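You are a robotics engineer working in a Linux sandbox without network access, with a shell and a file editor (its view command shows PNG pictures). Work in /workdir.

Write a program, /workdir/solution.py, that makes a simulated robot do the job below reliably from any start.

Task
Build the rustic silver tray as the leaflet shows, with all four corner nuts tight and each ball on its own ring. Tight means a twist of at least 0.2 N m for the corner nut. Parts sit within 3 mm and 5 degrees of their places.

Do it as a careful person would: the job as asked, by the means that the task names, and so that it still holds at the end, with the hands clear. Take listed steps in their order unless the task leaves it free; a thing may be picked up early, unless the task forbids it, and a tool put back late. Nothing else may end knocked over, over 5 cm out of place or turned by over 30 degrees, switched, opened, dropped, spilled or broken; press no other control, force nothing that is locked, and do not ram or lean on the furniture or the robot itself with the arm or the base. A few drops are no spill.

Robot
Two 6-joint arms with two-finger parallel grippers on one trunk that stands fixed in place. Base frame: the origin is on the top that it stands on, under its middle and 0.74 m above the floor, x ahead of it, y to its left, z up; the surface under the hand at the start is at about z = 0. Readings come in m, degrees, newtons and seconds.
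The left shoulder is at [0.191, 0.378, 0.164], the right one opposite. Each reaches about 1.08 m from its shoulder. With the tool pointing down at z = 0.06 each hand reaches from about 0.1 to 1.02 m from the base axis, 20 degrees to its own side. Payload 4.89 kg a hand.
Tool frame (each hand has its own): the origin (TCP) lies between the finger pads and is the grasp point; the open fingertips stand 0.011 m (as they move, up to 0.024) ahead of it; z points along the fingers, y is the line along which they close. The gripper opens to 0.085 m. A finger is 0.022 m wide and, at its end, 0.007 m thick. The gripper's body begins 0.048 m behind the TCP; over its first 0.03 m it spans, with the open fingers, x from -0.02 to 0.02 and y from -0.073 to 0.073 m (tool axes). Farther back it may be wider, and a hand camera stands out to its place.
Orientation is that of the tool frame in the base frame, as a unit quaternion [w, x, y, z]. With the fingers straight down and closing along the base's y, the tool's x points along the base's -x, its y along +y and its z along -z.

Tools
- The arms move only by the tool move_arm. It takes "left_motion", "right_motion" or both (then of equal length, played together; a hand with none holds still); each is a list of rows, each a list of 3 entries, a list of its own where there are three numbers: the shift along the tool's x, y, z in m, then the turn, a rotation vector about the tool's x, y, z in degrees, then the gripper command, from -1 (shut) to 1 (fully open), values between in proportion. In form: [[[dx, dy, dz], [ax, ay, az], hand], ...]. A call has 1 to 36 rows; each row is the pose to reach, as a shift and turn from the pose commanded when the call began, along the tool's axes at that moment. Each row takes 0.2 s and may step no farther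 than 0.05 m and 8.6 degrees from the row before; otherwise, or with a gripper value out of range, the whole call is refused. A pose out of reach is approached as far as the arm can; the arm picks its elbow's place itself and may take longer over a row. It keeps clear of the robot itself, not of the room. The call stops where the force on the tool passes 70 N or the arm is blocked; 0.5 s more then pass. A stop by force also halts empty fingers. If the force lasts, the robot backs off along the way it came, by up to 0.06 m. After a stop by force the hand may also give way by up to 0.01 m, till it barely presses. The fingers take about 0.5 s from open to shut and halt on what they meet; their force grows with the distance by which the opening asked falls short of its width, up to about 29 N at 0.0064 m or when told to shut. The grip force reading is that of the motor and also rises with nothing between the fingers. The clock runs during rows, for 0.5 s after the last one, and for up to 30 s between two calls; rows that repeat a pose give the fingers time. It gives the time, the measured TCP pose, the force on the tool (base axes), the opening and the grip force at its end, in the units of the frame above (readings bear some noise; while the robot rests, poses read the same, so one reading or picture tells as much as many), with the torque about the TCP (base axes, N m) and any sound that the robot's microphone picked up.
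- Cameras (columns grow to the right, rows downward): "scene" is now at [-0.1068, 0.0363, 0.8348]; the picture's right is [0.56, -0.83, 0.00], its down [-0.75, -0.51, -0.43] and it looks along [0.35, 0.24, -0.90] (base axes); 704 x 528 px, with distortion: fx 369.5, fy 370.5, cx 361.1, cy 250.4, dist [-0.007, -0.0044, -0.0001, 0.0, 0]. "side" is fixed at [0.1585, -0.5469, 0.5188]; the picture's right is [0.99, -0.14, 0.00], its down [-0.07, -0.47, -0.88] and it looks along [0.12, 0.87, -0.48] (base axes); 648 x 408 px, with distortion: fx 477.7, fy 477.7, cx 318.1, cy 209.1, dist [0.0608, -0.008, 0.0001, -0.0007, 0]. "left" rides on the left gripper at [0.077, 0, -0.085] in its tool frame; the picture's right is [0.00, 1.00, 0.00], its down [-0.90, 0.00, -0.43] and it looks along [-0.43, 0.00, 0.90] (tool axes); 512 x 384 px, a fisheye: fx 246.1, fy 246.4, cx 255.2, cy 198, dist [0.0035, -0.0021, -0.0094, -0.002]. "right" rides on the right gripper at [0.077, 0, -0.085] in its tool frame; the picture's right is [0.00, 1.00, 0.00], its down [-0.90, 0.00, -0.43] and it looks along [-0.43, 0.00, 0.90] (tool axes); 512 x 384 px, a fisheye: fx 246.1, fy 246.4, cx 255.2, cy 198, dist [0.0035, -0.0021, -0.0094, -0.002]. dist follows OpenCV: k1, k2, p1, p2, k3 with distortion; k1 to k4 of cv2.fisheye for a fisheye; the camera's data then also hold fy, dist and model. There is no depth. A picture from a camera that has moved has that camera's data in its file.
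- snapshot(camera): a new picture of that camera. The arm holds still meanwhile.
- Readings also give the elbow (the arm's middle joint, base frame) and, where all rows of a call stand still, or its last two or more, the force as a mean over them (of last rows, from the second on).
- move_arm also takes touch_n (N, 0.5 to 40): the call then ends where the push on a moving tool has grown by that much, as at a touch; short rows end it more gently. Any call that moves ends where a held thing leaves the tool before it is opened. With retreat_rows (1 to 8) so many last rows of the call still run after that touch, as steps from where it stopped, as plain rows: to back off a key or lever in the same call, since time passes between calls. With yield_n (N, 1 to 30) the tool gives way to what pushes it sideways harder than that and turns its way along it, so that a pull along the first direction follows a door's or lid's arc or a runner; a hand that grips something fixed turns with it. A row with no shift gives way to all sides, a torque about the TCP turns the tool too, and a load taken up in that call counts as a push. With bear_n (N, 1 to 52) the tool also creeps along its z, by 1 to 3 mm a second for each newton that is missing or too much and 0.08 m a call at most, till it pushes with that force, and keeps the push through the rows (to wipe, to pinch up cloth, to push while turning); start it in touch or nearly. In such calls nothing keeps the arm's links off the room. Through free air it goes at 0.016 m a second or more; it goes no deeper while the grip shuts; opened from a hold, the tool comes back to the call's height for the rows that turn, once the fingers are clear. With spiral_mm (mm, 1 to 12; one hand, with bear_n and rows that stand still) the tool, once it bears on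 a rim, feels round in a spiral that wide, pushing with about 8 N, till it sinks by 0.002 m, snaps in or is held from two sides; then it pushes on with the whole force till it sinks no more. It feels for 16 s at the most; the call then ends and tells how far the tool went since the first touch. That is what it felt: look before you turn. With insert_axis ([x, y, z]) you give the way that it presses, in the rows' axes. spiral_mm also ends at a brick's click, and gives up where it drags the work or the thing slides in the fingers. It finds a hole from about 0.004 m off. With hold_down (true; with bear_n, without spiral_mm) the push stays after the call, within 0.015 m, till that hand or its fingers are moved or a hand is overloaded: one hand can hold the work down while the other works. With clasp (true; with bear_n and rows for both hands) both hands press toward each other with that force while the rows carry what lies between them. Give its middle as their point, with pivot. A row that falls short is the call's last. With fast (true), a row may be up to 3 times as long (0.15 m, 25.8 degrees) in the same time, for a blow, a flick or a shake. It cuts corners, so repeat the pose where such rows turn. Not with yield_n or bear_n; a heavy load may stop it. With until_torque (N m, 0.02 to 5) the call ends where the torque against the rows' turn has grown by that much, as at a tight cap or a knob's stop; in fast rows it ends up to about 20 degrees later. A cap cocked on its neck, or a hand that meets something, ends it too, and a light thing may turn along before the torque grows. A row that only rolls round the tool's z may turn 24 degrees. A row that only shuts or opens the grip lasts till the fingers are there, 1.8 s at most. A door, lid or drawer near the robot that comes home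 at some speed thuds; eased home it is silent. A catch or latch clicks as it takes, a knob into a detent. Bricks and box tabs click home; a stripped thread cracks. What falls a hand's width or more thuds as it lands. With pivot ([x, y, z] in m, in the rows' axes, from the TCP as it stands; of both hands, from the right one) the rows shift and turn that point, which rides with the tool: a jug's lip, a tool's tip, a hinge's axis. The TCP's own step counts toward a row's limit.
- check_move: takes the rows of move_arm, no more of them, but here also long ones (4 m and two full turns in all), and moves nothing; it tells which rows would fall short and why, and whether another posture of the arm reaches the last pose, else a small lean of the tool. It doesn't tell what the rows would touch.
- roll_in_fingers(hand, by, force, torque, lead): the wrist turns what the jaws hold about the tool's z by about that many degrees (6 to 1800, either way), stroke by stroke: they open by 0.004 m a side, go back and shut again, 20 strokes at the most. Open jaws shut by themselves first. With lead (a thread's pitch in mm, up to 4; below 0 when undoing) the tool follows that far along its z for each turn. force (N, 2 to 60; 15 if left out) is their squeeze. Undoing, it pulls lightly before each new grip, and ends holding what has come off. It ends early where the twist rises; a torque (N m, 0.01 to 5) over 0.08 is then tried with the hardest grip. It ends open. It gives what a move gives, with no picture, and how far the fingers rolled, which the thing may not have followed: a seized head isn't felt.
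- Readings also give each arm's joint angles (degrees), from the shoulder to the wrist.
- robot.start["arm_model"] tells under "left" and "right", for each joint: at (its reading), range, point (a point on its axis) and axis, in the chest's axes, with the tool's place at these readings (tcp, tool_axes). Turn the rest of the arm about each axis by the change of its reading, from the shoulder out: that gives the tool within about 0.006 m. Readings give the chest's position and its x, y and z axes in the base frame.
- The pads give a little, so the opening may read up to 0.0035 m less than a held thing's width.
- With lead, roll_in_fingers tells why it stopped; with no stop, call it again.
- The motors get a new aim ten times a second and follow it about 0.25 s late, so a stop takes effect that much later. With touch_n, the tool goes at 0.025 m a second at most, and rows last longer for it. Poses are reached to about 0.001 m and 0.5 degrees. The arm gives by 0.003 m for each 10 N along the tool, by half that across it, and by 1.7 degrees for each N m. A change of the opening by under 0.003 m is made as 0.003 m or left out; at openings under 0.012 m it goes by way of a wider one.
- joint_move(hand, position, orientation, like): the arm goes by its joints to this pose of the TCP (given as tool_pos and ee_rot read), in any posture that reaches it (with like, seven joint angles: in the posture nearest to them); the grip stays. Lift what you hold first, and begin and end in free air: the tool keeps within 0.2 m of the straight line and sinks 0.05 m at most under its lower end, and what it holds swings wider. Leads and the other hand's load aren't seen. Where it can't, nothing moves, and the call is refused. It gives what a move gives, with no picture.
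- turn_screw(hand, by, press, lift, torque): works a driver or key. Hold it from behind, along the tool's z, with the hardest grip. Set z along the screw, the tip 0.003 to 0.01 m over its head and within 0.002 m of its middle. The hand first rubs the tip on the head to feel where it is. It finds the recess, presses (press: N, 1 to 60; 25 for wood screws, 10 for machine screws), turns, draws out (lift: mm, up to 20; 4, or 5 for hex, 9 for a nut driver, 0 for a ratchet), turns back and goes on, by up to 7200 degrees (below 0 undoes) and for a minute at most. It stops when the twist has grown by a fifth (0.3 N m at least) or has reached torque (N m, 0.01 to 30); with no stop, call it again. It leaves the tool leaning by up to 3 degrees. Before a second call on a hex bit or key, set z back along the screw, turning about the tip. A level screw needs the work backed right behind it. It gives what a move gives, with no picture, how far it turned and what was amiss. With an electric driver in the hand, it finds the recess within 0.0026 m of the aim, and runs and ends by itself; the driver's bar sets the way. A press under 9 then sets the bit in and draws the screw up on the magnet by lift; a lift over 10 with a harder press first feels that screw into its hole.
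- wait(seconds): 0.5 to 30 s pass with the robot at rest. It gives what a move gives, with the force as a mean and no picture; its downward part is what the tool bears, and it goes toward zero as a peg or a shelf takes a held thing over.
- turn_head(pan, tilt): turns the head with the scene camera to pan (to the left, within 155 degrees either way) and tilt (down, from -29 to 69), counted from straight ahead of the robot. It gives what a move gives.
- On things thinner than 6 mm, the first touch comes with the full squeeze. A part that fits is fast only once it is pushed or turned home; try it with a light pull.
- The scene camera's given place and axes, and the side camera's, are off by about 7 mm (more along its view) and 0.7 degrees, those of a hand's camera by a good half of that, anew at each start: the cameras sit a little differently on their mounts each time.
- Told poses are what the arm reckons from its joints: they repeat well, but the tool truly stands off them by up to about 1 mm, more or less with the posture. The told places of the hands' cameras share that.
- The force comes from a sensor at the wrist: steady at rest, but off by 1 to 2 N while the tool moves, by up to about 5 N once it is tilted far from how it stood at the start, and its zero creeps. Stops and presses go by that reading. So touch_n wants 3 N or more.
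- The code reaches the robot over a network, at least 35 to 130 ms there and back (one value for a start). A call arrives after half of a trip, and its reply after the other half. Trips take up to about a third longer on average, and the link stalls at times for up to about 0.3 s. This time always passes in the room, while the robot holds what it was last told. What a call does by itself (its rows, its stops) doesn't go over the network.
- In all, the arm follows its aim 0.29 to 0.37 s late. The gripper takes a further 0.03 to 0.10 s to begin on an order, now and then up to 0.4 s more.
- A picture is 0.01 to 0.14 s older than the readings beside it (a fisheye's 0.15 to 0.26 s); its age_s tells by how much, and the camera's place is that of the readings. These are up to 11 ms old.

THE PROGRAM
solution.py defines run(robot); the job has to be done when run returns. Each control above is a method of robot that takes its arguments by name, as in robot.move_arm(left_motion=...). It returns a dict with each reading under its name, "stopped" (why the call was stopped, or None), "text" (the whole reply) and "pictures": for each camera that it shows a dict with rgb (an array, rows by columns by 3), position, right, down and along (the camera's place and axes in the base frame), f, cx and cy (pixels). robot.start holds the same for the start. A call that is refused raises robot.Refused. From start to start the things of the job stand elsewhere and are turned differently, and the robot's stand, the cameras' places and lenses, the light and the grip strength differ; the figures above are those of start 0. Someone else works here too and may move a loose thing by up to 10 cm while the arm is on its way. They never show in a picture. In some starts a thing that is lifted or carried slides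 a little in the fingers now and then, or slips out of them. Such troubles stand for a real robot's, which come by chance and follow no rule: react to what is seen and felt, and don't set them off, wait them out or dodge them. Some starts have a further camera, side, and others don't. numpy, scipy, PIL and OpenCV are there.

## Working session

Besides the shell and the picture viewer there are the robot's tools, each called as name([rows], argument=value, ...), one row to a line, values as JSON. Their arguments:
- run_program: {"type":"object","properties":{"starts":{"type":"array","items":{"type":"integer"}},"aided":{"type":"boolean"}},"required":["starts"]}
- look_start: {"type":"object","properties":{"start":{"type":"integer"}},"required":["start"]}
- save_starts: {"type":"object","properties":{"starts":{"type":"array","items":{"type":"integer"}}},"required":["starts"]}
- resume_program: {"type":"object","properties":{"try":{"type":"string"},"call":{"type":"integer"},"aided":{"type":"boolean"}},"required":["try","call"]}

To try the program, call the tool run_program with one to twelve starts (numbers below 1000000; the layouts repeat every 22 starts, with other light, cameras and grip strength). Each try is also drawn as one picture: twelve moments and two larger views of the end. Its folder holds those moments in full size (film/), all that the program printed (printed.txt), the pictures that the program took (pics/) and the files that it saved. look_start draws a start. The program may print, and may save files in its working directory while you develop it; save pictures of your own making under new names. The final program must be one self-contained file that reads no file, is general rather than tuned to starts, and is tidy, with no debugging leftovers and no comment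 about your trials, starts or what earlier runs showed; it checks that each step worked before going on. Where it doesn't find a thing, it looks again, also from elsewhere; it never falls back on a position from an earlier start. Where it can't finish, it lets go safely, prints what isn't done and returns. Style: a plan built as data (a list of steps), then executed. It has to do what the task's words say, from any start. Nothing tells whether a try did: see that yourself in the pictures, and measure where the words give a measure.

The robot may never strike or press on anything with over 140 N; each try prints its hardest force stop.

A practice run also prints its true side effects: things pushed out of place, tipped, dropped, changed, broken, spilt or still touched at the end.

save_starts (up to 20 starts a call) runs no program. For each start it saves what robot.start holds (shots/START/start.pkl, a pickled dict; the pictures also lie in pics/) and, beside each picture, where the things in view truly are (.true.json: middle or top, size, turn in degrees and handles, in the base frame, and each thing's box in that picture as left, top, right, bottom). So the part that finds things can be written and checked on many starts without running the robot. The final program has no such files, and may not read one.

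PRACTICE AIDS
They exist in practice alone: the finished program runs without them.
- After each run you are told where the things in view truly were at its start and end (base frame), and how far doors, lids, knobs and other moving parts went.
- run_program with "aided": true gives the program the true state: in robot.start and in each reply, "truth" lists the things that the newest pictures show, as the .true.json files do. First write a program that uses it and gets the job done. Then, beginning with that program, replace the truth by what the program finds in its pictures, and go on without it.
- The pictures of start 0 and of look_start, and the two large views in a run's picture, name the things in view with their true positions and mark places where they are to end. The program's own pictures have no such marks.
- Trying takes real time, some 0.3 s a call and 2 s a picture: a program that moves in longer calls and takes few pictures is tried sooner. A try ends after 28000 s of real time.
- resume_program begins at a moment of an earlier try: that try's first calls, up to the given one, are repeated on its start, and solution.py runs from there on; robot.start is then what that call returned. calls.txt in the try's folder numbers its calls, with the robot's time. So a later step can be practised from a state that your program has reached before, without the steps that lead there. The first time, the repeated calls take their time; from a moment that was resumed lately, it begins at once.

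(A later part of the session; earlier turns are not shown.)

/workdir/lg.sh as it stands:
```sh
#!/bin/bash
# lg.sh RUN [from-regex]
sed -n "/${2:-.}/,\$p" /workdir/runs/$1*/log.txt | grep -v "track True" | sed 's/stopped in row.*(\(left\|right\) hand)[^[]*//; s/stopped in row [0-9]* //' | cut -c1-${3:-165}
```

```bash
cd /workdir; wc -l src/*.py; ./lg.sh 046_start67 "step 9" 200 | head -150
```

```text
  357 src/1_parts.py
  393 src/2_vision.py
  207 src/3_arm.py
  144 src/4_grips.py
  292 src/5_bench.py
  541 src/6_skills.py
   61 src/7_plan.py
 1995 total
[234] == step 9 layer 4: handle 2 clock 498.0 real 578
[234] choose handle left cost 1.32 (304.0,81.7,8.7 y-0.31 t0.3) tool (303.9,81.7,34.5 y-0.31 t0.3) -> (370.4,207.0,73.7 y-5.93 t0.0)
[238]   examine True (303.7,82.2,9.0 y-0.22 t0.2) 0.77
[244]   held [-0.21  0.37 26.24 -0.    0.    0.15] 0.73 gap 0.0221 TRUE-est [ 0.3 -0.7  0.7] tilt 0
[244]   carry 0.13
[246]   held [-0.21  0.37 26.24 -0.    0.    0.15] 0.73 gap 0.0221 TRUE-est [ 0.9 -0.7  6.6] tilt 0
[248]   held [-0.21  0.37 26.24 -0.    0.    0.15] 0.73 gap 0.0221 TRUE-est [-0.2 -0.6  6.7] tilt 0
[248]   misfit 0.12 line_up 0.73 [ 0.04 -0.04 28.66 -0.11 -0.12  0.06]
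[250]   bear held z 54.3 grip 31.2 F[-0.5  0.1  3.7] M[-0.02 -0.01  0.04] gap 0.0221
[251]   touch (371.1,207.7,80.5 y-5.73 t0.2) dz 9.3
[252]   bear held z 54.2 grip 31.5 F[-0.6  0.   3.7] M[ 0.02 -0.01  0.02] gap 0.0221
[253]   touch (371.1,207.6,80.5 y-5.73 t0.2) dz 9.3
[254]   bear held z 54.2 grip 31.3 F[0.8 0.4 3.8] M[0.04 0.02 0.03] gap 0.0221
[255]   touch (370.8,207.4,80.4 y-5.73 t0.2) dz 9.2
[255]   slip_on False held z 54.2 grip 31.7 F[ 0.5 -0.4  0.6] M[ 0.02 -0.05  0.02] gap 0.0221
[256]   carry 0.13
[258]   held [-0.21  0.37 26.24 -0.    0.    0.15] 0.73 gap 0.0221 TRUE-est [ 0.7 -0.3  6.7] tilt 0
[261]   held [-0.21  0.37 26.24 -0.   -0.    0.15] 0.73 gap 0.0221 TRUE-est [ 1.  -0.4  6.5] tilt 0
[261]   misfit 0.51 line_up 0.73 [-0.47  0.06 28.46 -0.02  0.46 -0.11]
[263]   bear held z 54.2 grip 31.8 F[-0.1 -0.5  3.3] M[0.1  0.24 0.07] gap 0.0221
[264]   touch (371.1,206.9,80.4 y-5.62 t0.1) dz 9.2
[265]   bear held z 54.1 grip 32.2 F[0.2 0.2 4. ] M[-0.02 -0.01  0.02] gap 0.0221
[266]   touch (371.6,206.9,80.3 y-5.62 t0.2) dz 9.1
[267]   bear held z 54.1 grip 31.4 F[-0.6 -0.3  3.7] M[ 0.05 -0.04  0.01] gap 0.0221
[268]   touch (371.2,207.2,80.3 y-5.62 t0.1) dz 9.1
[268]   slip_on False held z 54.1 grip 31.9 F[-0.2 -0.5  1.1] M[ 0.05 -0.1  -0.01] gap 0.0221
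[268] ## layer 4: handle 2: the handle does not go down to its place
[269]   carry 0.13
[271]   touch (303.9,131.7,40.2 y0.34 t0.3) dz 11.6
[278]   sighted False z 36.1 t0.3 0.23
[278] choose handle right cost 1.91 (304.2,132.1,14.0 y-179.80 t0.3) tool (304.1,132.1,39.7 y0.20 t0.2) -> (372.0,207.3,73.7 y174.29 t0.0)
[285]   examine True (303.7,131.2,8.9 y-179.58 t0.3) 0.81
[290]   held [-0.13 -0.13 25.75  0.   -0.    0.  ] 0.72 gap 0.0221 TRUE-est [ 0.6 -0.3  0.5] tilt 0
[290]   carry 0.13
[292]   held [-0.13 -0.13 25.75  0.    0.    0.  ] 0.72 gap 0.0221 TRUE-est [ 0.7 -0.3  3.8] tilt 0
[294]   held [-0.13 -0.13 25.75  0.    0.    0.  ] 0.72 gap 0.0221 TRUE-est [ 0.2 -0.   4.5] tilt 0
[294]   misfit 0.45 line_up 0.72 [-0.36 -0.15 29.45 -0.24  0.22  0.09]
[296]   bear held z 52.2 grip 32.3 F[1.  1.3 3.1] M[-0.12 -0.09  0.01] gap 0.0221
[297]   touch (370.9,206.8,77.9 y174.73 t0.2) dz 7.2
[297]   slip_on True held z 52.2 grip 32.0 F[0.4 0.8 1.4] M[-0.13 -0.05 -0.01] gap 0.0221
[304]   misfit 0.63 sighted 0.45 [-0.29  0.48 -0.42 -0.   -0.07  0.06]
[304]   sighted True z 47.6 t0.1 0.45
[304] ## done: layer 4: handle 2
[304] == step 10 cap nut 1 clock 648.6 real 715
[304] choose cap nut left cost 3.72 (426.3,27.4,7.4 y-0.00 t0.0) tool (426.3,27.4,34.9 y-0.00 t0.0) -> (320.2,462.1,87.5 y-5.33 t0.0)
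[311]   examine True (427.7,27.4,8.6 y-0.00 t0.0) 0.63
[317]   held [ 0.17  0.54 27.82 -0.    0.   -0.  ] 0.54 gap 0.0268 
[317]   carry 0.16
[319]   held [ 0.17  0.54 27.82 -0.    0.    0.  ] 0.54 gap 0.0268 
[322]   held [ 0.17  0.54 27.82 -0.    0.    0.  ] 0.54 gap 0.0268 
[322]   misfit 0.43 line_up 0.54 [-0.35 -0.25 16.48 -0.12  0.11  0.18]
[323]   touch (322.3,461.6,95.0 y-5.50 t0.3) dz 10.2
[323]   pressed True 7.2 misfit 0.54
[367]   torque stop 0.14 [0.05, -0.16, -0.17] [-0.09, 0.05, 0.0]
[370]   twist 0.14
[371]   twist 0.14
[372]   twist 0.22
[373]   twist 0.22
[374]   twist 0.31
[374]   screwed held z 59.9 grip 31.7 F[ 2.5  0.7 -0.1] M[ 0.03 -0.07  0.33] gap 0.0268
[376] ## done: cap nut 1
[376] == step 11 cap nut 2 clock 820.0 real 870
[376] choose cap nut left cost 3.79 (382.1,23.5,7.8 y-0.00 t0.0) tool (382.1,23.5,35.2 y75.00 t0.0) -> (297.2,213.0,87.5 y-5.68 t0.0)
[380]   examine True (381.8,24.0,8.0 y-0.00 t0.0) 0.63
[385]   held [-0.77 -0.51 28.05 -0.    0.    0.  ] 0.55 gap 0.0268 
[385]   carry 0.13
[387]   held [-0.77 -0.51 28.05 -0.   -0.    0.  ] 0.55 gap 0.0268 
[389]   held [-0.77 -0.51 28.05 -0.   -0.    0.  ] 0.55 gap 0.0268 
[389]   misfit 0.39 line_up 0.55 [-0.39  0.03 17.76  0.22  0.13 -0.08]
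[390]   touch (297.9,215.2,98.0 y-6.31 t0.3) dz 13.0
[391]   bear held z 66.9 grip 31.4 F[-1.1  0.4  3.3] M[-0.01  0.01  0.01] gap 0.0265
[392]   touch (297.9,214.9,94.9 y-6.31 t0.4) dz 9.9
[392]   pressed True 6.9 misfit 1.11
[436]   torque stop 0.14 [0.04, 0.0, -0.1] [-0.06, 0.02, -0.01]
[439]   twist 0.16
[440]   twist 0.09
[441]   twist 0.15
[442]   twist 0.23
[443]   twist 0.29
[443]   screwed held z 59.2 grip 31.6 F[ 0.1 -0.3  0.5] M[0.02 0.03 0.3 ] gap 0.0265
[445] ## done: cap nut 2
[445] == step 12 cap nut 3 clock 971.3 real 1005
[445] choose cap nut left cost 3.52 (282.0,27.0,7.5 y-0.00 t0.0) tool (282.0,27.0,34.9 y-60.00 t0.0) -> (446.8,198.4,87.5 y-6.23 t0.0)
[449]   examine True (281.8,27.7,8.4 y-0.00 t0.0) 0.63
[454]   held [-0.86  1.41 27.6  -0.   -0.   -0.  ] 0.60 gap 0.0268 
[454]   carry 0.13
[456]   held [-0.86  1.41 27.6  -0.    0.   -0.  ] 0.60 gap 0.0268 
[459]   held [-0.22  1.41 25.67  0.   -0.   -0.  ] 0.52 gap 0.0268 
[459]   misfit 0.50 line_up 0.52 [ 0.43  0.25 19.43 -0.1  -0.23 -0.07]
[460]   touch (448.8,197.8,95.2 y-5.84 t0.3) dz 12.5
[461]   bear held z 69.5 grip 32.0 F[-0.7  0.2  3.3] M[-0.02 -0.03  0.  ] gap 0.0268
[462]   touch (449.0,198.2,95.2 y-5.85 t0.3) dz 12.5
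[463]   bear held z 69.4 grip 31.8 F[-1.1  0.5  3.3] M[-0.04 -0.04  0.02] gap 0.0268
[464]   touch (448.9,198.2,95.1 y-5.85 t0.3) dz 12.4
[465]   bear held z 69.3 grip 31.6 F[-1.   0.4  3.7] M[-0.02 -0.04  0.01] gap 0.0268
[465]   pressed False 9.3 misfit 0.05
[465] ## cap nut 3: the cap nut does not go onto the post
[466]   carry 0.13
[468]   touch (303.7,77.4,74.5 y0.59 t2.2) dz 45.9
[473]   track False 1 (387.3,331.6,0.0 y84.23 t0.0) 0.92
[478]   regain False
[478] choose cap nut right cost 3.94 (304.2,79.7,48.9 y-179.41 t2.2) tool (303.9,79.0,76.4 y0.57 t1.2) -> (449.3,199.6,87.5 y-5.77 t0.0)
[485]   examine False (309.5,83.0,8.2 y-0.00 t0.0) 0.57
[485] choose cap nut right cost 3.94 (309.5,83.0,8.2 y-0.00 t0.0) tool (309.5,83.0,35.7 y-0.00 t0.0) -> (449.3,199.6,87.5 y-5.77 t0.0)
[489]   examine True (309.6,83.0,8.2 y-0.00 t0.0) 0.58
[490]   STOP 
[490] ## cap nut 3: the right arm did not get to [0.31 0.08 0.07]: 
[498]   track False 1 (387.3,331.6,0.0 y84.23 t0.0) 0.92
[503]   regain False
[503] choose cap nut right cost 4.03 (309.6,83.0,8.2 y-0.00 t0.0) tool (309.6,83.0,35.7 y45.00 t0.0) -> (449.3,199.6,87.5 y-5.77 t0.0)
[510]   examine True (309.8,82.8,7.4 y-0.00 t0.0) 0.63
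[516]   held [-1.45 -0.12 27.99  0.   -0.   -0.  ] 0.63 gap 0.0265 
[516]   carry 0.13
[518]   held [-1.45 -0.12 27.99 -0.   -0.   -0.  ] 0.63 gap 0.0265 
[518]   track False 1 (387.3,331.6,0.0 y84.23 t0.0) 0.92
[518]   carry 0.3
[520]   track False 1 (387.3,331.6,0.0 y84.23 t0.0) 0.92
[520]   find_tray (341.0,249.2,0.0 y64.69 t0.0) 0.93
[520]   carry 0.13
[523]   held [-0.2  -0.12 27.14 -0.   -0.    0.  ] 0.67 gap 0.0265 
[523]   misfit 0.58 line_up 0.67 [ 0.12 -0.57 17.96 -0.06 -0.25 -0.06]
[524]   touch (354.0,105.2,104.2 y-25.54 t0.4) dz 20.1
[525]   bear held z 77.1 grip 32.1 F[0.3 0.3 3.3] M[-0.11  0.09  0.  ] gap 0.0265
[526]   touch (354.2,104.7,104.2 y-25.54 t0.4) dz 20.1
[527]   bear held z 77.0 grip 32.2 F[0.1 0.7 3.4] M[-0.19  0.12  0.01] gap 0.0265
[528]   touch (354.0,104.7,104.2 y-25.54 t0.4) dz 20.1
[529]   bear held z 77.0 grip 31.7 F[-0.1  0.8  3.4] M[-0.18  0.05 -0.01] gap 0.0265
[529]   pressed False 17.0 misfit 0.12
[529] ## cap nut 3: the cap nut does not go onto the post
[531]   carry 0.13
[533]   touch (282.0,27.6,36.1 y-59.90 t0.0) dz 6.6
[542]   regain False
[542] choose cap nut left cost 3.50 (282.0,27.4,9.0 y120.10 t0.0) tool (282.0,27.4,36.4 y-59.90 t0.0) -> (362.3,99.8,87.5 y-23.99 t0.0)
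[549]   examine False (282.8,28.6,7.5 y-0.00 t0.0) 0.62
[549] choose cap nut left cost 3.52 (282.8,28.6,7.5 y-0.00 t0.0) tool (282.8,28.6,35.0 y-45.00 t0.0) -> (362.3,99.8,87.5 y-23.99 t0.0)
[553]   examine True (282.9,28.6,8.0 y-0.00 t0.0) 0.63
[558]   held [-0.71  0.94 27.88  0.    0.   -0.  ] 0.62 gap 0.0268 
[558]   carry 0.13
[560]   held [-0.71  0.94 27.88  0.   -0.    0.  ] 0.62 gap 0.0268 
[562]   held [-0.71  0.94 27.88  0.   -0.    0.  ] 0.62 gap 0.0268 
[562]   misfit 0.69 line_up 0.62 [-0.23 -0.65 16.81  0.05 -0.22 -0.06]
[565]   held [-0.71  0.94 27.88  0.   -0.    0.  ] 0.62 gap 0.0268 
[565]   misfit 0.64 line_up 0.62 [-0.01 -0.64 17.02 -0.25  0.06  0.31]
[567]   held [-0.71  0.94 27.88  0.   -0.    0.  ] 0.62 gap 0.0268 
[567]   misfit 0.10 line_up 0.62 [-0.05  0.08 17.32 -0.05  0.22 -0.01]
[568]   touch (361.0,99.0,105.2 y-24.37 t0.3) dz 20.3
[569]   bear held z 77.3 grip 32.0 F[-0.8  0.7  3.2] M[-0.07 -0.02  0.04] gap 0.0268
[570]   touch (361.2,99.1,105.2 y-24.37 t0.2) dz 20.3
[571]   bear held z 77.2 grip 32.1 F[-0.6  0.4  4.1] M[-0.08  0.    0.04] gap 0.0268
[572]   touch (361.2,98.9,105.1 y-24.49 t0.1) dz 20.2
```

```bash
cd /workdir; cat src/6_skills.py src/7_plan.py
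```

```text
# ---------------------------------------------------------------- handling the parts

LINE_UP_HEIGHT = POST_TOP + 0.006
TOLERANCE = {'slat': 0.0007, 'nut': 0.0005, 'ring': 0.0006, 'ball': 0.002}
THREAD_PITCH, STROKE_GAP = 0.00125, 0.034
SNUG_TORQUE, TIGHT_TORQUE, AIMED_TORQUE = 0.14, 0.2, 0.26
NUT_GRIP = next(grips(NUT))[1]


class Builder(Bench):
    """The skills that the plan's steps call on."""

    def __init__(self, robot):
        super().__init__(robot)
        self.vacated = []
        self.route = None
        self.fallen = None

    def post_strain(self, floors):
        """The cost of working on the four posts of a floor at each of these poses."""
        posts = (floors @ np.array([(*post, 0, 1) for post in POSTS]).T)[..., :2, :]
        out = np.array([np.linalg.norm(posts - arm.base[:, None], axis=-2) for arm in self.arms])
        costs = np.interp(out, [0.229, 0.233, 0.28, 0.5, 0.55, 0.888, 0.892], [10, 1.5, 0, 0, 4, 5, 12]).min(axis=0)
        return (costs + np.interp(out.min(axis=0), [SHOULDER_SWEEP, SHOULDER_SWEEP + 0.01], [100, 0])).sum(axis=-1)

    def floor_path(self):
        """The poses by which the floor slides and turns over bare bench to where its posts are easiest to reach."""
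        steps = np.arange(-16, 17)
        slides = np.array([[shift(x, y) for y in 0.01 * steps] for x in 0.01 * steps])
        poses = slides[:, :, None] @ np.array([self.tray.pose @ turn(z=yaw) for yaw in 6.5 * steps])
        gaps = [floor_gap(poses, thing) - 0.02 for thing in self.loose if not self.on_tray(thing)]
        room = np.min([self.margin(FLOOR, poses), *gaps], axis=0)
        toll = np.interp(room, [-0.1, 0.002, 0.003, 0.02], [20, 1, 0.07, 0])
        lengths = 0.03 * np.linalg.norm(np.indices((3, 3, 3)) - 1, axis=0)
        effort = np.full(room.shape, 1e6)
        effort[16, 16, 16] = 0
        for _ in range(80):
            effort = np.minimum(effort, ndimage.grey_erosion(effort, structure=-lengths, mode='nearest') + toll)
        cramp = np.interp(room, [-0.01, 0.009, 0.01, 0.026], [60, 11, 1, 0])
        cost = effort + self.post_strain(poses) + cramp + 0.8 * (effort > 0)
        cells = [np.array(np.unravel_index(cost.argmin(), cost.shape))]
        effort = np.pad(effort, 1, constant_values=1e6)
        while (cells[-1] != 16).any():
            x, y, yaw = cells[-1]
            around = effort[x:x + 3, y:y + 3, yaw:yaw + 3] + np.where(lengths > 0, lengths, 1e6)
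            cells.append(cells[-1] + np.unravel_index(around.argmin(), around.shape) - 1)
        return [poses[tuple(cell)] for cell in reversed(cells)]

    def slide_floor(self, path):
        """Takes the floor by a middle peg along the path, as far as one grip allows."""
        obstacles, gap, options = self.obstacles(), PEG.width + 0.012, []
        for arm, peg, spin in itertools.product(self.arms, BARE_PEGS[1:3], spins(PEG)):
            grip = peg.pose @ spin @ shift(z=finger_reach(gap)) @ DOWN
            way = list(itertools.takewhile(lambda tool: arm.leeway(tool) > 0.002, (floor @ grip for floor in path)))
            if len(way) > 1:
                cost = strain(arm, way[0], gap, obstacles) + self.blindness(way[0]) + apart(way[-1], shift(*arm.base))
                options.append((cost - len(way), arm, grip, len(way)))
        if not options:
            raise Trouble('no peg of the floor is within reach')
        _, arm, grip, count = min(options, key=lambda option: option[0])
        self.use(arm).opening = gap
        arm.travel(arm.raised(path[0] @ grip, HOVER_HEIGHT))
        if self.track([arm.look()]) and np.linalg.norm(self.tray.pose[:2] - path[0][:2], axis=0).max() < 0.02:
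            arm.settle(shift(z=0.012) @ self.tray.pose @ grip, 0.001)
            arm.lower(shift(z=-0.004) @ self.tray.pose @ grip)
            arm.go(shift(z=0.001) @ arm.tool)
            arm.set_opening(0.0)
            if abs(arm.gap - PEG.width) < 0.004:
                grip = inverse(self.tray.pose) @ arm.tool
                way = [floor @ grip for floor in path[1:count]]
                arm.play([pose for ends in zip([arm.tool, *way], way) for pose in line(*ends, 0.008)], touch_n=15)
                self.tray = replace(self.tray, pose=level(arm.tool @ inverse(grip)))
            arm.set_opening(gap)
            arm.go(arm.raised(arm.tool, HOVER_HEIGHT))
        self.find_tray(arm)

    def position_floor(self):
        """Moves the floor to where every post is within reach and clear of the arms' shoulders."""
        for _ in range(4):
            path = self.floor_path()
            if len(path) == 1:
                break
            self.slide_floor(path)
        if self.post_strain(self.tray.pose) >= 100:
            raise Trouble('the floor still lies too near an arm')

    def blindness(self, tool):
        """The cost of the tray's marks that the camera would not see from above this tool pose."""
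        x, y, _ = apply(inverse(tool) @ self.tray.pose, [mark.pose[:3, 3] for mark in self.tray.marks]).T
        return 0.25 * np.sum((x < -0.06) | (x > 0.135) | (abs(y) > 0.2))

    def route_to_tray(self, thing, place):
        at_goal = self.obstacles(thing)

        def drawback(arm, _, tool):
            if thing.kind is not NUT:
                return self.blindness(tool)
            first, last = stroke_range(arm, tool, at_goal) if tilt_of(tool) < 1 else (0, 0)
            return self.blindness(tool) + (200 / (last - first) + 0.005 * abs(first + last) if last - first > 40 else np.inf)

        goals = landings(thing.kind, self.tray.pose @ place)
        return best_route(self.arms, thing, goals, self.obstacles(thing, signs=True), at_goal, drawback)

    def free_spots(self, kind, near):
        """Poses for a part to be set down, where others lay or on bare bench; first those with room and near a pose."""
        grid = [shift(x, y) @ turn(z=yaw) for y in np.arange(-0.7, 0.701, 0.04) for x in (0.26, 0.32, 0.38)
                for yaw in ((0,) if is_round(kind) else (0, 90))]
        bare = [spot for spot in grid if self.margin(kind, spot) > 0.025]
        vacated = [level(thing.pose, thing.pose[2, 3]) for thing in self.vacated if thing.kind.length >= kind.length]
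        obstacles, tray, spots = self.obstacles(signs=True), self.solids([]), []
        for spot in vacated + bare:
            points = apply(spot, spine(kind))
            room = min(obstacles.distance(points), tray.distance(points) - 0.03) - kind.width / 2
            if room > 0.015:
                spots.append((apart(spot, near) + 5 * max(0.0, (0.06 if is_round(kind) else 0.02) - room), spot))
        return [spot for _, spot in sorted(spots, key=lambda entry: entry[0])]

    def route_to_bench(self, thing, place):
        """The way for a thing to a spot from which, upright, it can best go on to its place; or None."""
        kind, obstacles, routes = part_of(thing.kind), self.obstacles(thing, signs=True), []
        dead_end = 30 if thing.kind is not kind or self.hemmed_in(thing) else np.inf
        for spot in self.free_spots(kind, thing.pose)[:40]:
            onward = min(cost_of(self.route_to_tray(Thing(kind, spot), place)), dead_end)
            route = onward < np.inf and best_route(self.arms, thing, landings(thing.kind, spot), obstacles, obstacles,
                                                   lambda _, goal, tool: awkwardness(thing.kind, goal, tool), True)
            if route:
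                routes.append(replace(route, cost=route.cost + onward + len(routes)))
                if len(routes) > 5:
                    break
        if not routes and kind is NUT and thing.kind in TOPPLED:
            thing.kind = STRAY_NUT
            return self.route_to_bench(thing, place)
        return min(routes, key=cost_of, default=None)

    def choose(self, kind, place):
        """The route for the next part of a kind, and whether it leads straight to the place.

        A part that has fallen on the tray or on other parts goes first, then one that the rising walls would hem in.
        """
        if self.fallen or not self.known(kind):
            self.search(kind, (self.fallen or [self.tray, *self.vacated][-1]).pose)
            self.fallen = None
        if not self.known(kind):
            raise Trouble(f'no loose {kind.name} is in sight')
        things = sorted(self.known(kind), key=lambda thing: -thing.score)[:self.wanted(kind)]
        things = [thing for thing in things if self.on_tray(thing) or thing.pose[2, 3] > 0.016] or things
        for hemmed in (True, False):
            group = [thing for thing in things if self.hemmed_in(thing) == hemmed]
            routes = [self.route_to_tray(thing, place) for thing in group if thing.kind is kind]
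            if any(routes):
                return min(filter(None, routes), key=lambda route: route.cost - 2 * route.thing.score), True
            route = next(filter(None, (self.route_to_bench(thing, place) for thing in group)), None)
            if route:
                return route, False
        self.make_room(things)
        raise Trouble(f'no arm can take the {kind.name} as it lies')

    def make_room(self, things):
        """Slides the tray away if it crowds a part, or else draws one of these things away from its neighbours."""
        path = self.floor_path() if self.tray.marks[0].kind is PEG else []
        if len(path) > 1 and not all(map(self.on_tray, things)):
            self.slide_floor(path)
        else:
            self.drag(things)

    def drag(self, things):
        """Presses the fingertips on one of these things and draws it to where it has more room.

        They are all forgotten, so that they are looked for afresh.
        """
        options = []
        for thing in (thing for thing in things if thing.kind.shape != 'ball'):
            kind, obstacles = thing.kind, self.obstacles(thing, signs=True)
            moves = [shift(*turn(z=angle)[:2, 0] * way) for angle in range(0, 360, 30) for way in (0.008, 0.016, 0.024)]
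            rooms = [min(obstacles.distance(apply(move @ thing.pose, spine(kind))), kind.width / 2 + 0.02)
                     - 0.1 * np.linalg.norm(move[:2, 3]) for move in moves]
            move, end = moves[np.argmax(rooms)], kind.length / 2 - 0.028
            offsets = [0.0] * (kind is not HANDLE) + [end, -end] * (kind.length > 0.1)
            for arm, x, yaw, lean in itertools.product(self.arms, offsets, range(0, 360, 30), (0, 20, -20)):
                tips = thing.pose @ shift(x, 0, kind.height + 0.011 * abs(np.sin(np.radians(lean))))
                tool = tips @ turn(z=yaw) @ turn(y=180 + lean) @ shift(z=-finger_reach(0.0))
                cost = sum(strain(arm, pose, 0.0, obstacles) for pose in (tool, move @ tool)) + 0.1 * abs(lean)
                options.append((cost + 20 * abs(x) - 500 * max(rooms), arm, tool, move, thing))
        cost, arm, tool, move, thing = min(options, key=lambda option: option[0], default=[np.inf] * 5)
        self.loose = [other for other in self.loose if other not in things]
        self.refuted += things
        if cost < np.inf:
            self.use(arm).opening = 0.0
            arm.travel(shift(z=0.015) @ tool)
            if arm.lower(off_the_bench(shift(z=-0.016) @ tool, 0.0, MAT_TOP), 3):
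                arm.bear_down([arm.tool] * 2 + line(arm.tool, move @ arm.tool, 0.004))
            self.look_round(arm, part_of(thing.kind), thing.pose[:2, 3])

    def examine(self, route):
        """Looks at a route's thing from aside and from above. Returns whether it lies as the route expects."""
        arm, expected, tool = self.use(route.arm), route.thing, route.taking()
        arm.opening = min(opening_to_take(expected.kind) + 0.02, FULL_GAP)
        height = max(HOVER_HEIGHT, tool[2, 3] + 0.1)
        above = arm.raised(tool, height)
        asides = [arm.raised(above @ shift(x, y), height) for x in (-0.05, 0.0) for y in (0.06, -0.06)]
        aside = max(asides, key=lambda pose: min(arm.leeway(pose), 0.005))
        arm.travel(aside)
        views = [arm.look()]
        arm.go(above)
        views.append(arm.look())
        thing = self.verified(expected, views, 0.12)
        if thing is None:
            self.refute(arm, expected)
            return False
        self.loose[self.loose.index(expected)] = thing
        route.thing = thing
        change = untwist(inverse(expected.pose) @ thing.pose)
        return (thing.kind is expected.kind and np.linalg.norm(change[:3]) < 0.006
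                and np.linalg.norm(change[3:]) < (5 if thing.kind.length > 0.1 else 15))

    def grasp(self, route):
        """Takes a route's thing and lifts it."""
        arm, thing, tool = route.arm, route.thing, route.taking()
        arm.opening = opening_to_take(thing.kind)
        arm.settle(shift(z=thing.kind.height + 0.008) @ tool, 0.0007)
        unloaded = arm.weight
        touched = arm.lower(tool)
        if arm.tool[2, 3] < tool[2, 3] + 0.005:
            if touched:
                arm.go(shift(z=0.001) @ arm.tool)
            arm.set_opening(0.0)
        gripped, short = abs(arm.gap - thing.kind.width) < 0.004, tool[2, 3] - arm.tool[2, 3]
        if gripped and self.on_tray(thing) and thing.kind.shape != 'ball':
            arm.go(shift(z=0.008) @ arm.tool)
            gripped = arm.weight < unloaded + 2.0
            if not gripped:
                arm.lower(tool)
        if not gripped:
            arm.mishaps.append(tool)
            self.free_hand(arm)
            self.refute(arm, thing)
            raise Trouble(f'the fingers missed the {thing.kind.name}')
        self.loose.remove(thing)
        if not self.on_tray(thing) and thing.pose[2, 3] < 0.013 and tilt_of(thing.pose) < 3:
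            self.vacated.append(thing)
        arm.held = Thing(thing.kind, inverse(route.grip) @ shift(z=short))
        arm.go(arm.raised(arm.tool, max(0.085, arm.tool[2, 3] + 0.04) + 0.05 * self.on_tray(thing)))
        self.inspect(arm)

    def inspect(self, arm):
        """Checks that the part is still held, and measures how it lies in the fingers. Returns the view past it."""
        kind = arm.held.kind
        if arm.gap < kind.width - 0.004:
            raise Trouble(f'the {kind.name} slipped out of the fingers')
        view, expected = arm.look(), arm.load()
        thing = expected if kind.upright else measure_held(expected, view)
        arm.held = thing.moved(inverse(view.tool))
        unmatched = kind.shape == 'slat' and not expected.score and 0 < thing.score < 0.33
        if unmatched or apart(thing.pose, expected.pose) > 0.015:
            raise Trouble(f'the {kind.name} lies far off its place in the fingers')
        return view.without([thing])

    def carry(self, arm, goal):
        """Takes the held part to a pose of the tool, no higher than the things on the way require."""
        obstacles, load = self.obstacles(), apply(arm.held.pose, spine(arm.held.kind))
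        points = np.vstack([load, hand_points(arm.held.kind.width)])

        def clear(tool):
            return (obstacles.distance(apply(tool, points)) > 0.02 and obstacles.distance(apply(tool, load)) > 0.035
< truncated lines 267-282 >
...ews):
            views = [self.find_tray(arm)]
        if apart(arm.tool, goal()) > 0.005 or arm.tool[2, 3] > goal(overhead)[2, 3] + 0.02:
            self.carry(arm, arm.raised(goal(), goal(overhead)[2, 3]))
        for _ in range(4):
            if arm.leeway(goal()) < -0.005:
                raise Trouble(f'the place of the {kind.name} is out of reach')
            arm.settle(goal(), TOLERANCE[kind.shape], apply(arm.held.pose, anchors(kind)))
            self.track(views + [self.inspect(arm)])
            if misfit(arm.load(), self.tray.pose @ place) < 1.2 * TOLERANCE[kind.shape]:
                break

    def let_go(self, arm):
        """Opens the fingers and rises. Returns the part as it was left."""
        thing = arm.load()
        arm.set_opening(opening_to_leave(thing.kind))
        arm.held = None
        if thing.kind.upright:
            arm.go(arm.tool @ shift(z=-0.04))
        arm.go(arm.raised(arm.tool, HOVER_HEIGHT + 0.02))
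        return thing

    def set_down(self, arm, goal):
        """Leaves the held part on the bench, in this pose."""
        kind = arm.held.kind
        tool = off_the_bench(goal @ inverse(arm.held.pose), opening_to_leave(kind), 0.0)
        self.carry(arm, shift(z=0.03) @ tool)
        arm.lower(shift(z=-0.006) @ tool)
        thing = self.let_go(arm)
        if kind.upright:
            self.look_round(arm, kind.upright, goal[:2, 3])
        else:
            self.loose.append(replace(thing, score=0.9))

    def put_aside(self, arm):
        """Sets the held part down at the handiest free spot."""
        kind, grip, obstacles = arm.held.kind, inverse(arm.held.pose), self.obstacles(signs=True)
        goals = [goal for spot in self.free_spots(part_of(kind), arm.tool)[:30] for goal in landings(kind, spot)]
        if not goals:
            raise Trouble(f'there is no room to set the {kind.name} down')
        self.set_down(arm, min(goals, key=lambda goal: strain(arm, goal @ grip, opening_to_leave(kind), obstacles)
                               + awkwardness(kind, goal, goal @ grip) + apart(goal, arm.tool)
                               + 0.002 * abs(wrap(yaw_of(goal @ grip) - yaw_of(arm.tool)))))

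    def bring(self, kind, place):
        """Gets a part of the kind lined up over the place. Returns the arm that holds it, and the place as turned for it."""
        for _ in range(8):
            route, direct = self.choose(kind, place)
            turned = inverse(self.tray.pose) @ route.goal
            if self.examine(route):
                self.grasp(route)
                if direct:
                    self.route = replace(route, goal=turned)
                    self.line_up(route.arm, turned)
                    return route.arm, turned
                self.set_down(route.arm, route.goal)
        raise Trouble(f'the {kind.name} is never where it was last seen')

    def above(self, arm, place):
        """How far the held part is above its place."""
        return arm.load().pose[2, 3] - place[2, 3]

    def press_home(self, arm, place, within):
        """Lowers the held part, feeling for the way where it is held up. Returns whether it came this near its place."""
        for _ in range(3):
            arm.lower(shift(z=-self.above(arm, place) - 0.003) @ arm.tool)
            if self.above(arm, place) < within:
                return True
            arm.feel_round()
        return self.above(arm, place) < within

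    def sighted(self, arm, kind, place, least=0.5):
        """Looks at a place from two sides. If a part sits there, notes it as built in. Returns whether it does."""
        views = self.look_twice(arm, (self.tray.pose @ place)[:2, 3], height=0.2)
        if not self.track([view.without([Thing(kind, self.tray.pose @ place)]) for view in views]):
            self.spot_tray(arm)
        expected = self.tray.pose @ place
        spread = [0.003, 0.003, 0.003, 0, 0, 0] if is_round(kind) else [0.002, 0.002, 0.003, 0, 2, 1]
        thing = refit(Thing(kind, expected), views, spread)
        heights = apply(thing.pose, anchors(kind))[:, 2] - expected[2, 3]
        seen = thing.score > (0.28 if kind is HANDLE else least) and any(view.has_colours(thing) for view in views)
        if not seen or misfit(thing, expected) > (0.0035 if kind is RING else 0.006) or abs(heights).max() > 0.004:
            return False
        self.mount(Thing(kind, shift(*thing.pose[:2, 3], expected[2, 3]) if is_round(kind) else expected))
        return True

    def confirm(self, arm, kind, place):
        """Checks by sight that the part just let go sits at its place, and notes it as built in."""
        view = arm.look()
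        if is_round(kind) and self.track([view.without([Thing(kind, self.tray.pose @ place)])]):
            thing = fit(Thing(kind, self.tray.pose @ place), [view], [0.003, 0.003, 0, 0, 0, 0])
            if sure(thing) and view.has_colours(thing) and misfit(thing, self.tray.pose @ place) < 0.003:
                return self.mount(thing)
        if not self.sighted(arm, kind, place, 0.35):
            raise Trouble(f'the {kind.name} does not sit at its place')

    def arrived(self, kind, place):
        """Whether a part sits at its place although the last attempt to bring it there ended in trouble."""
        return self.route is not None and self.sighted(self.route.arm, kind, place)

    def slip_on(self, arm, place):
        """Works the held slat over its posts' tips and shoulders. Returns whether it got down to its place."""
        arm.lower(shift(z=POST_SHOULDER + 0.003 - arm.load().pose[2, 3]) @ arm.tool)
        for _ in range(3):
            arm.feel_round()
            if arm.gap < LONG_SLAT.width - 0.004:
                raise Trouble(f'the {arm.held.kind.name} slipped out of the fingers')
            if arm.load().pose[2, 3] < POST_SHOULDER - 0.002:
                arm.lower(shift(z=-self.above(arm, place) - 0.003) @ arm.tool, 6)
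            if self.above(arm, place) < 0.006:
                return True
        return False

    def nest(self, arm, place):
        """Lowers the held ring round its peg, or the held ball on its ring. Returns whether it rests at its place."""
        kind = arm.held.kind
        ready = shift(z=0.012 - self.above(arm, place)) @ arm.tool
        arm.go(ready)
        arm.settle(ready, TOLERANCE[kind.shape], apply(arm.held.pose, anchors(kind)))
        if kind is RING:
            overhang = arm.load().pose[2, 3] - apply(arm.tool, hand_points(kind.width))[:, 2].min()
            return self.press_home(arm, place, 0.002 + max(overhang, 0.0))
        return arm.lower(shift(z=-0.022) @ ready) and self.above(arm, place) < 0.007

    def fit_in(self, kind, place):
        """Slips a slat or a handle over two posts, or sets a ring or a ball at its peg."""
        if self.arrived(kind, place):
            return
        arm, place = self.bring(kind, place)
        lower = self.slip_on if kind.shape == 'slat' else self.nest
        if not lower(arm, place):
            arm.go(arm.raised(arm.tool, 0.125))
            self.line_up(arm, place)
            if not lower(arm, place):
                raise Trouble(f'the {kind.name} does not go down to its place')
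        self.let_go(arm)
        self.confirm(arm, kind, place)

    def check(self, kind, place):
        """Looks at a ball once more, and puts it back if it has left its ring."""
        arm = max(self.arms, key=lambda arm: arm.tool[0, 3])
        self.set_mounted([thing for thing in self.mounted if thing.kind is not kind])
        if not self.sighted(arm, kind, place):
            self.fit_in(kind, place)

    def regain_nut(self):
        """Feels for a nut on the post of the last attempt. Returns whether the fingers now hold one there."""
        arm, tool = self.use(self.route.arm), self.tray.pose @ self.route.goal @ NUT_GRIP
        arm.opening = opening_to_take(NUT)
        arm.travel(arm.raised(tool, HOVER_HEIGHT))
        self.track([arm.look()])
        tool = self.tray.pose @ self.route.goal @ NUT_GRIP
        arm.settle(shift(z=0.035) @ tool, 0.0007)
        if not arm.lower(tool):
            arm.set_opening(0.0)
            if abs(arm.gap - NUT.width) < 0.002:
                arm.held = Thing(NUT, inverse(NUT_GRIP))
                return True
            arm.set_opening(opening_to_take(NUT))
        arm.go(arm.raised(arm.tool, HOVER_HEIGHT))
        return False

    def fasten(self, kind, place):
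        """Sets a cap nut on a post and screws it tight."""
        if self.route is None or not self.regain_nut():
            if not self.press_home(*self.bring(kind, place), 0.0092):
                raise Trouble('the cap nut does not go onto the post')
        arm, place = self.route.arm, self.route.goal
        try:
            self.screw(arm, place)
        finally:
            self.let_go(arm)
        self.mount(Thing(kind, self.tray.pose @ place))

    def screw(self, arm, place):
        """Turns the held nut down its post, stroke by stroke, till the torque measured at rest shows it tight."""
        seated = self.tray.pose @ place @ NUT_GRIP
        first, last = stroke_range(arm, seated, self.obstacles())
        seated[:2, 3] = arm.load().pose[:2, 3]
        start = seated @ turn(z=first)
        arm.go(shift(z=arm.tool[2, 3] - start[2, 3]) @ start)

        def regrip():
            back = helix(arm.tool, wrap(yaw_of(arm.tool) - yaw_of(start) + 90) - 90, 23)
            arm.play([arm.tool, *back, start, start, start], [STROKE_GAP] * (len(back) + 3) + [0.0])
            if arm.gap < NUT.width - 0.004:
                raise Trouble('the cap nut came off the post')

        turned = 0
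        while not arm.play(helix(arm.tool, last - first, 23), until_torque=SNUG_TORQUE):
            turned += last - first
            if turned > 9 * 360:
                raise Trouble('the cap nut does not take the thread')
            regrip()
        self.tighten(arm, regrip, last - first)

    def tighten(self, arm, regrip, stroke):
        """Turns on in small steps. A weak grip slips before the aimed torque, and adds a brisk stroke instead."""
        torques = []
        for _ in range(4):
            arm.set_opening(STROKE_GAP)
            zero = arm.torque
            regrip()
            for pose in helix(arm.tool, min(50, stroke), 5):
                arm.play([pose])
                torques.append(arm.torque - zero)
                if torques[-1] > AIMED_TORQUE:
                    return
            regrip()
            arm.play(helix(arm.tool, stroke, 23), until_torque=1.5 * AIMED_TORQUE)
            if max(torques) > TIGHT_TORQUE:
                return
        raise Trouble('the cap nut does not get tight')

    def free_hand(self, arm):
        """Lifts a hand clear and sets down whatever it holds. Returns the part that it has lost, if any."""
        lost = None
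        if arm.held and arm.gap < arm.held.kind.width - 0.004:
            lost, arm.held = arm.load(), None
        elif arm.held is None and arm.tool[2, 3] < 0.13:
            arm.set_opening(min(FULL_GAP, max(arm.opening, arm.gap + 0.008)))
        arm.go(arm.raised(arm.tool, max(HOVER_HEIGHT, arm.tool[2, 3])))
        if arm.held:
            self.put_aside(arm)
        return lost

    def recover(self):
        """Frees both hands, and looks for what fell."""
        for arm in self.arms:
            arm.mishaps += [arm.aim] * (arm.aim is not None)
            lost = self.free_hand(arm)
            if lost:
                self.fallen = lost
                self.look_round(arm, part_of(lost.kind), lost.pose[:2, 3])

    def withdraw(self):
        """Takes both hands, empty, away from the bench."""
        for arm in self.arms:
            self.free_hand(arm)
        for arm in self.arms:
            arm.park()


def cost_of(route):
    return route.cost if route else np.inf


def stroke_range(arm, tool, obstacles):
    """How far the open fingers can roll backward and forward from this pose on a post."""
    def free(angle):
        rolled = tool @ turn(z=angle)
        return arm.leeway(rolled) > 0.001 and obstacles.distance(apply(rolled, hand_points(STROKE_GAP))) > 0.002

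    return [max(itertools.takewhile(free, range(0, 91 * sense, 10 * sense)), key=abs, default=0) for sense in (-1, 1)]


def helix(tool, angle, pace):
    """The poses by which a hand rolls so far, following a nut along its thread."""
    angles = np.linspace(0, angle, int(abs(angle) / pace) + 2)[1:]
    return [tool @ shift(z=THREAD_PITCH * angle / 360) @ turn(z=angle) for angle in angles]


# ---------------------------------------------------------------- the plan

@dataclass
class Step:
    """One step of the job: a skill of the builder, with the kind of part and its place on the floor."""
    title: str
    skill: str
    arguments: tuple = ()


def make_plan():
    plan = [Step('find the parts', 'survey'), Step('lay the floor within reach', 'position_floor')]
    x, y = POSTS[0]
    for layer, kind in enumerate([LONG_SLAT, SHORT_SLAT, LONG_SLAT, HANDLE], 1):
        for count, side in enumerate((1, -1), 1):
            place = shift(0, side * y) if kind is LONG_SLAT else shift(side * x) @ turn(z=90)
            plan.append(Step(f'layer {layer}: {kind.name} {count}', 'fit_in', (kind, shift(z=layer * FLOOR.height) @ place)))
    for count, post in enumerate(POSTS, 1):
        plan.append(Step(f'cap nut {count}', 'fasten', (NUT, shift(*post, 5 * FLOOR.height))))
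    for count, peg in enumerate(PEGS, 1):
        plan.append(Step(f'ring {count}', 'fit_in', (RING, shift(*peg, FLOOR.height))))
    balls = []
    for kind, peg in zip([WHITE_BALL, LARGE_BALL, SMALL_BALL, GOLD_BALL], PEGS):
        radius = kind.width / 2
        sunk = radius - np.sqrt(radius ** 2 - RING_BORE ** 2)
        balls.append((kind, shift(*peg, FLOOR.height + RING.height - sunk)))
    plan += [Step(kind.name, 'fit_in', (kind, place)) for kind, place in balls]
    plan += [Step(f'check the {kind.name}', 'check', (kind, place)) for kind, place in balls]
    return plan + [Step('take the hands away', 'withdraw')]


ATTEMPTS = 12


def carry_out(builder, step):
    """Tries a step, and again after clearing up whatever went wrong. Returns whether it was done."""
    builder.route = None
    for arm in builder.arms:
        arm.mishaps.clear()
    for attempt in range(ATTEMPTS):
        try:
            if attempt:
                builder.recover()
            getattr(builder, step.skill)(*step.arguments)
            print('done:', step.title)
            return True
        except Trouble as trouble:
            print(f'{step.title}: {trouble}')
    return False


def run(robot):
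    builder, plan = Builder(robot), make_plan()
    for index, step in enumerate(plan):
        if not carry_out(builder, step):
            carry_out(builder, plan[-1])
            print('not done:', '; '.join(left.title for left in plan[index:-1] or [step]))
            return
    print('the tray is built')
```

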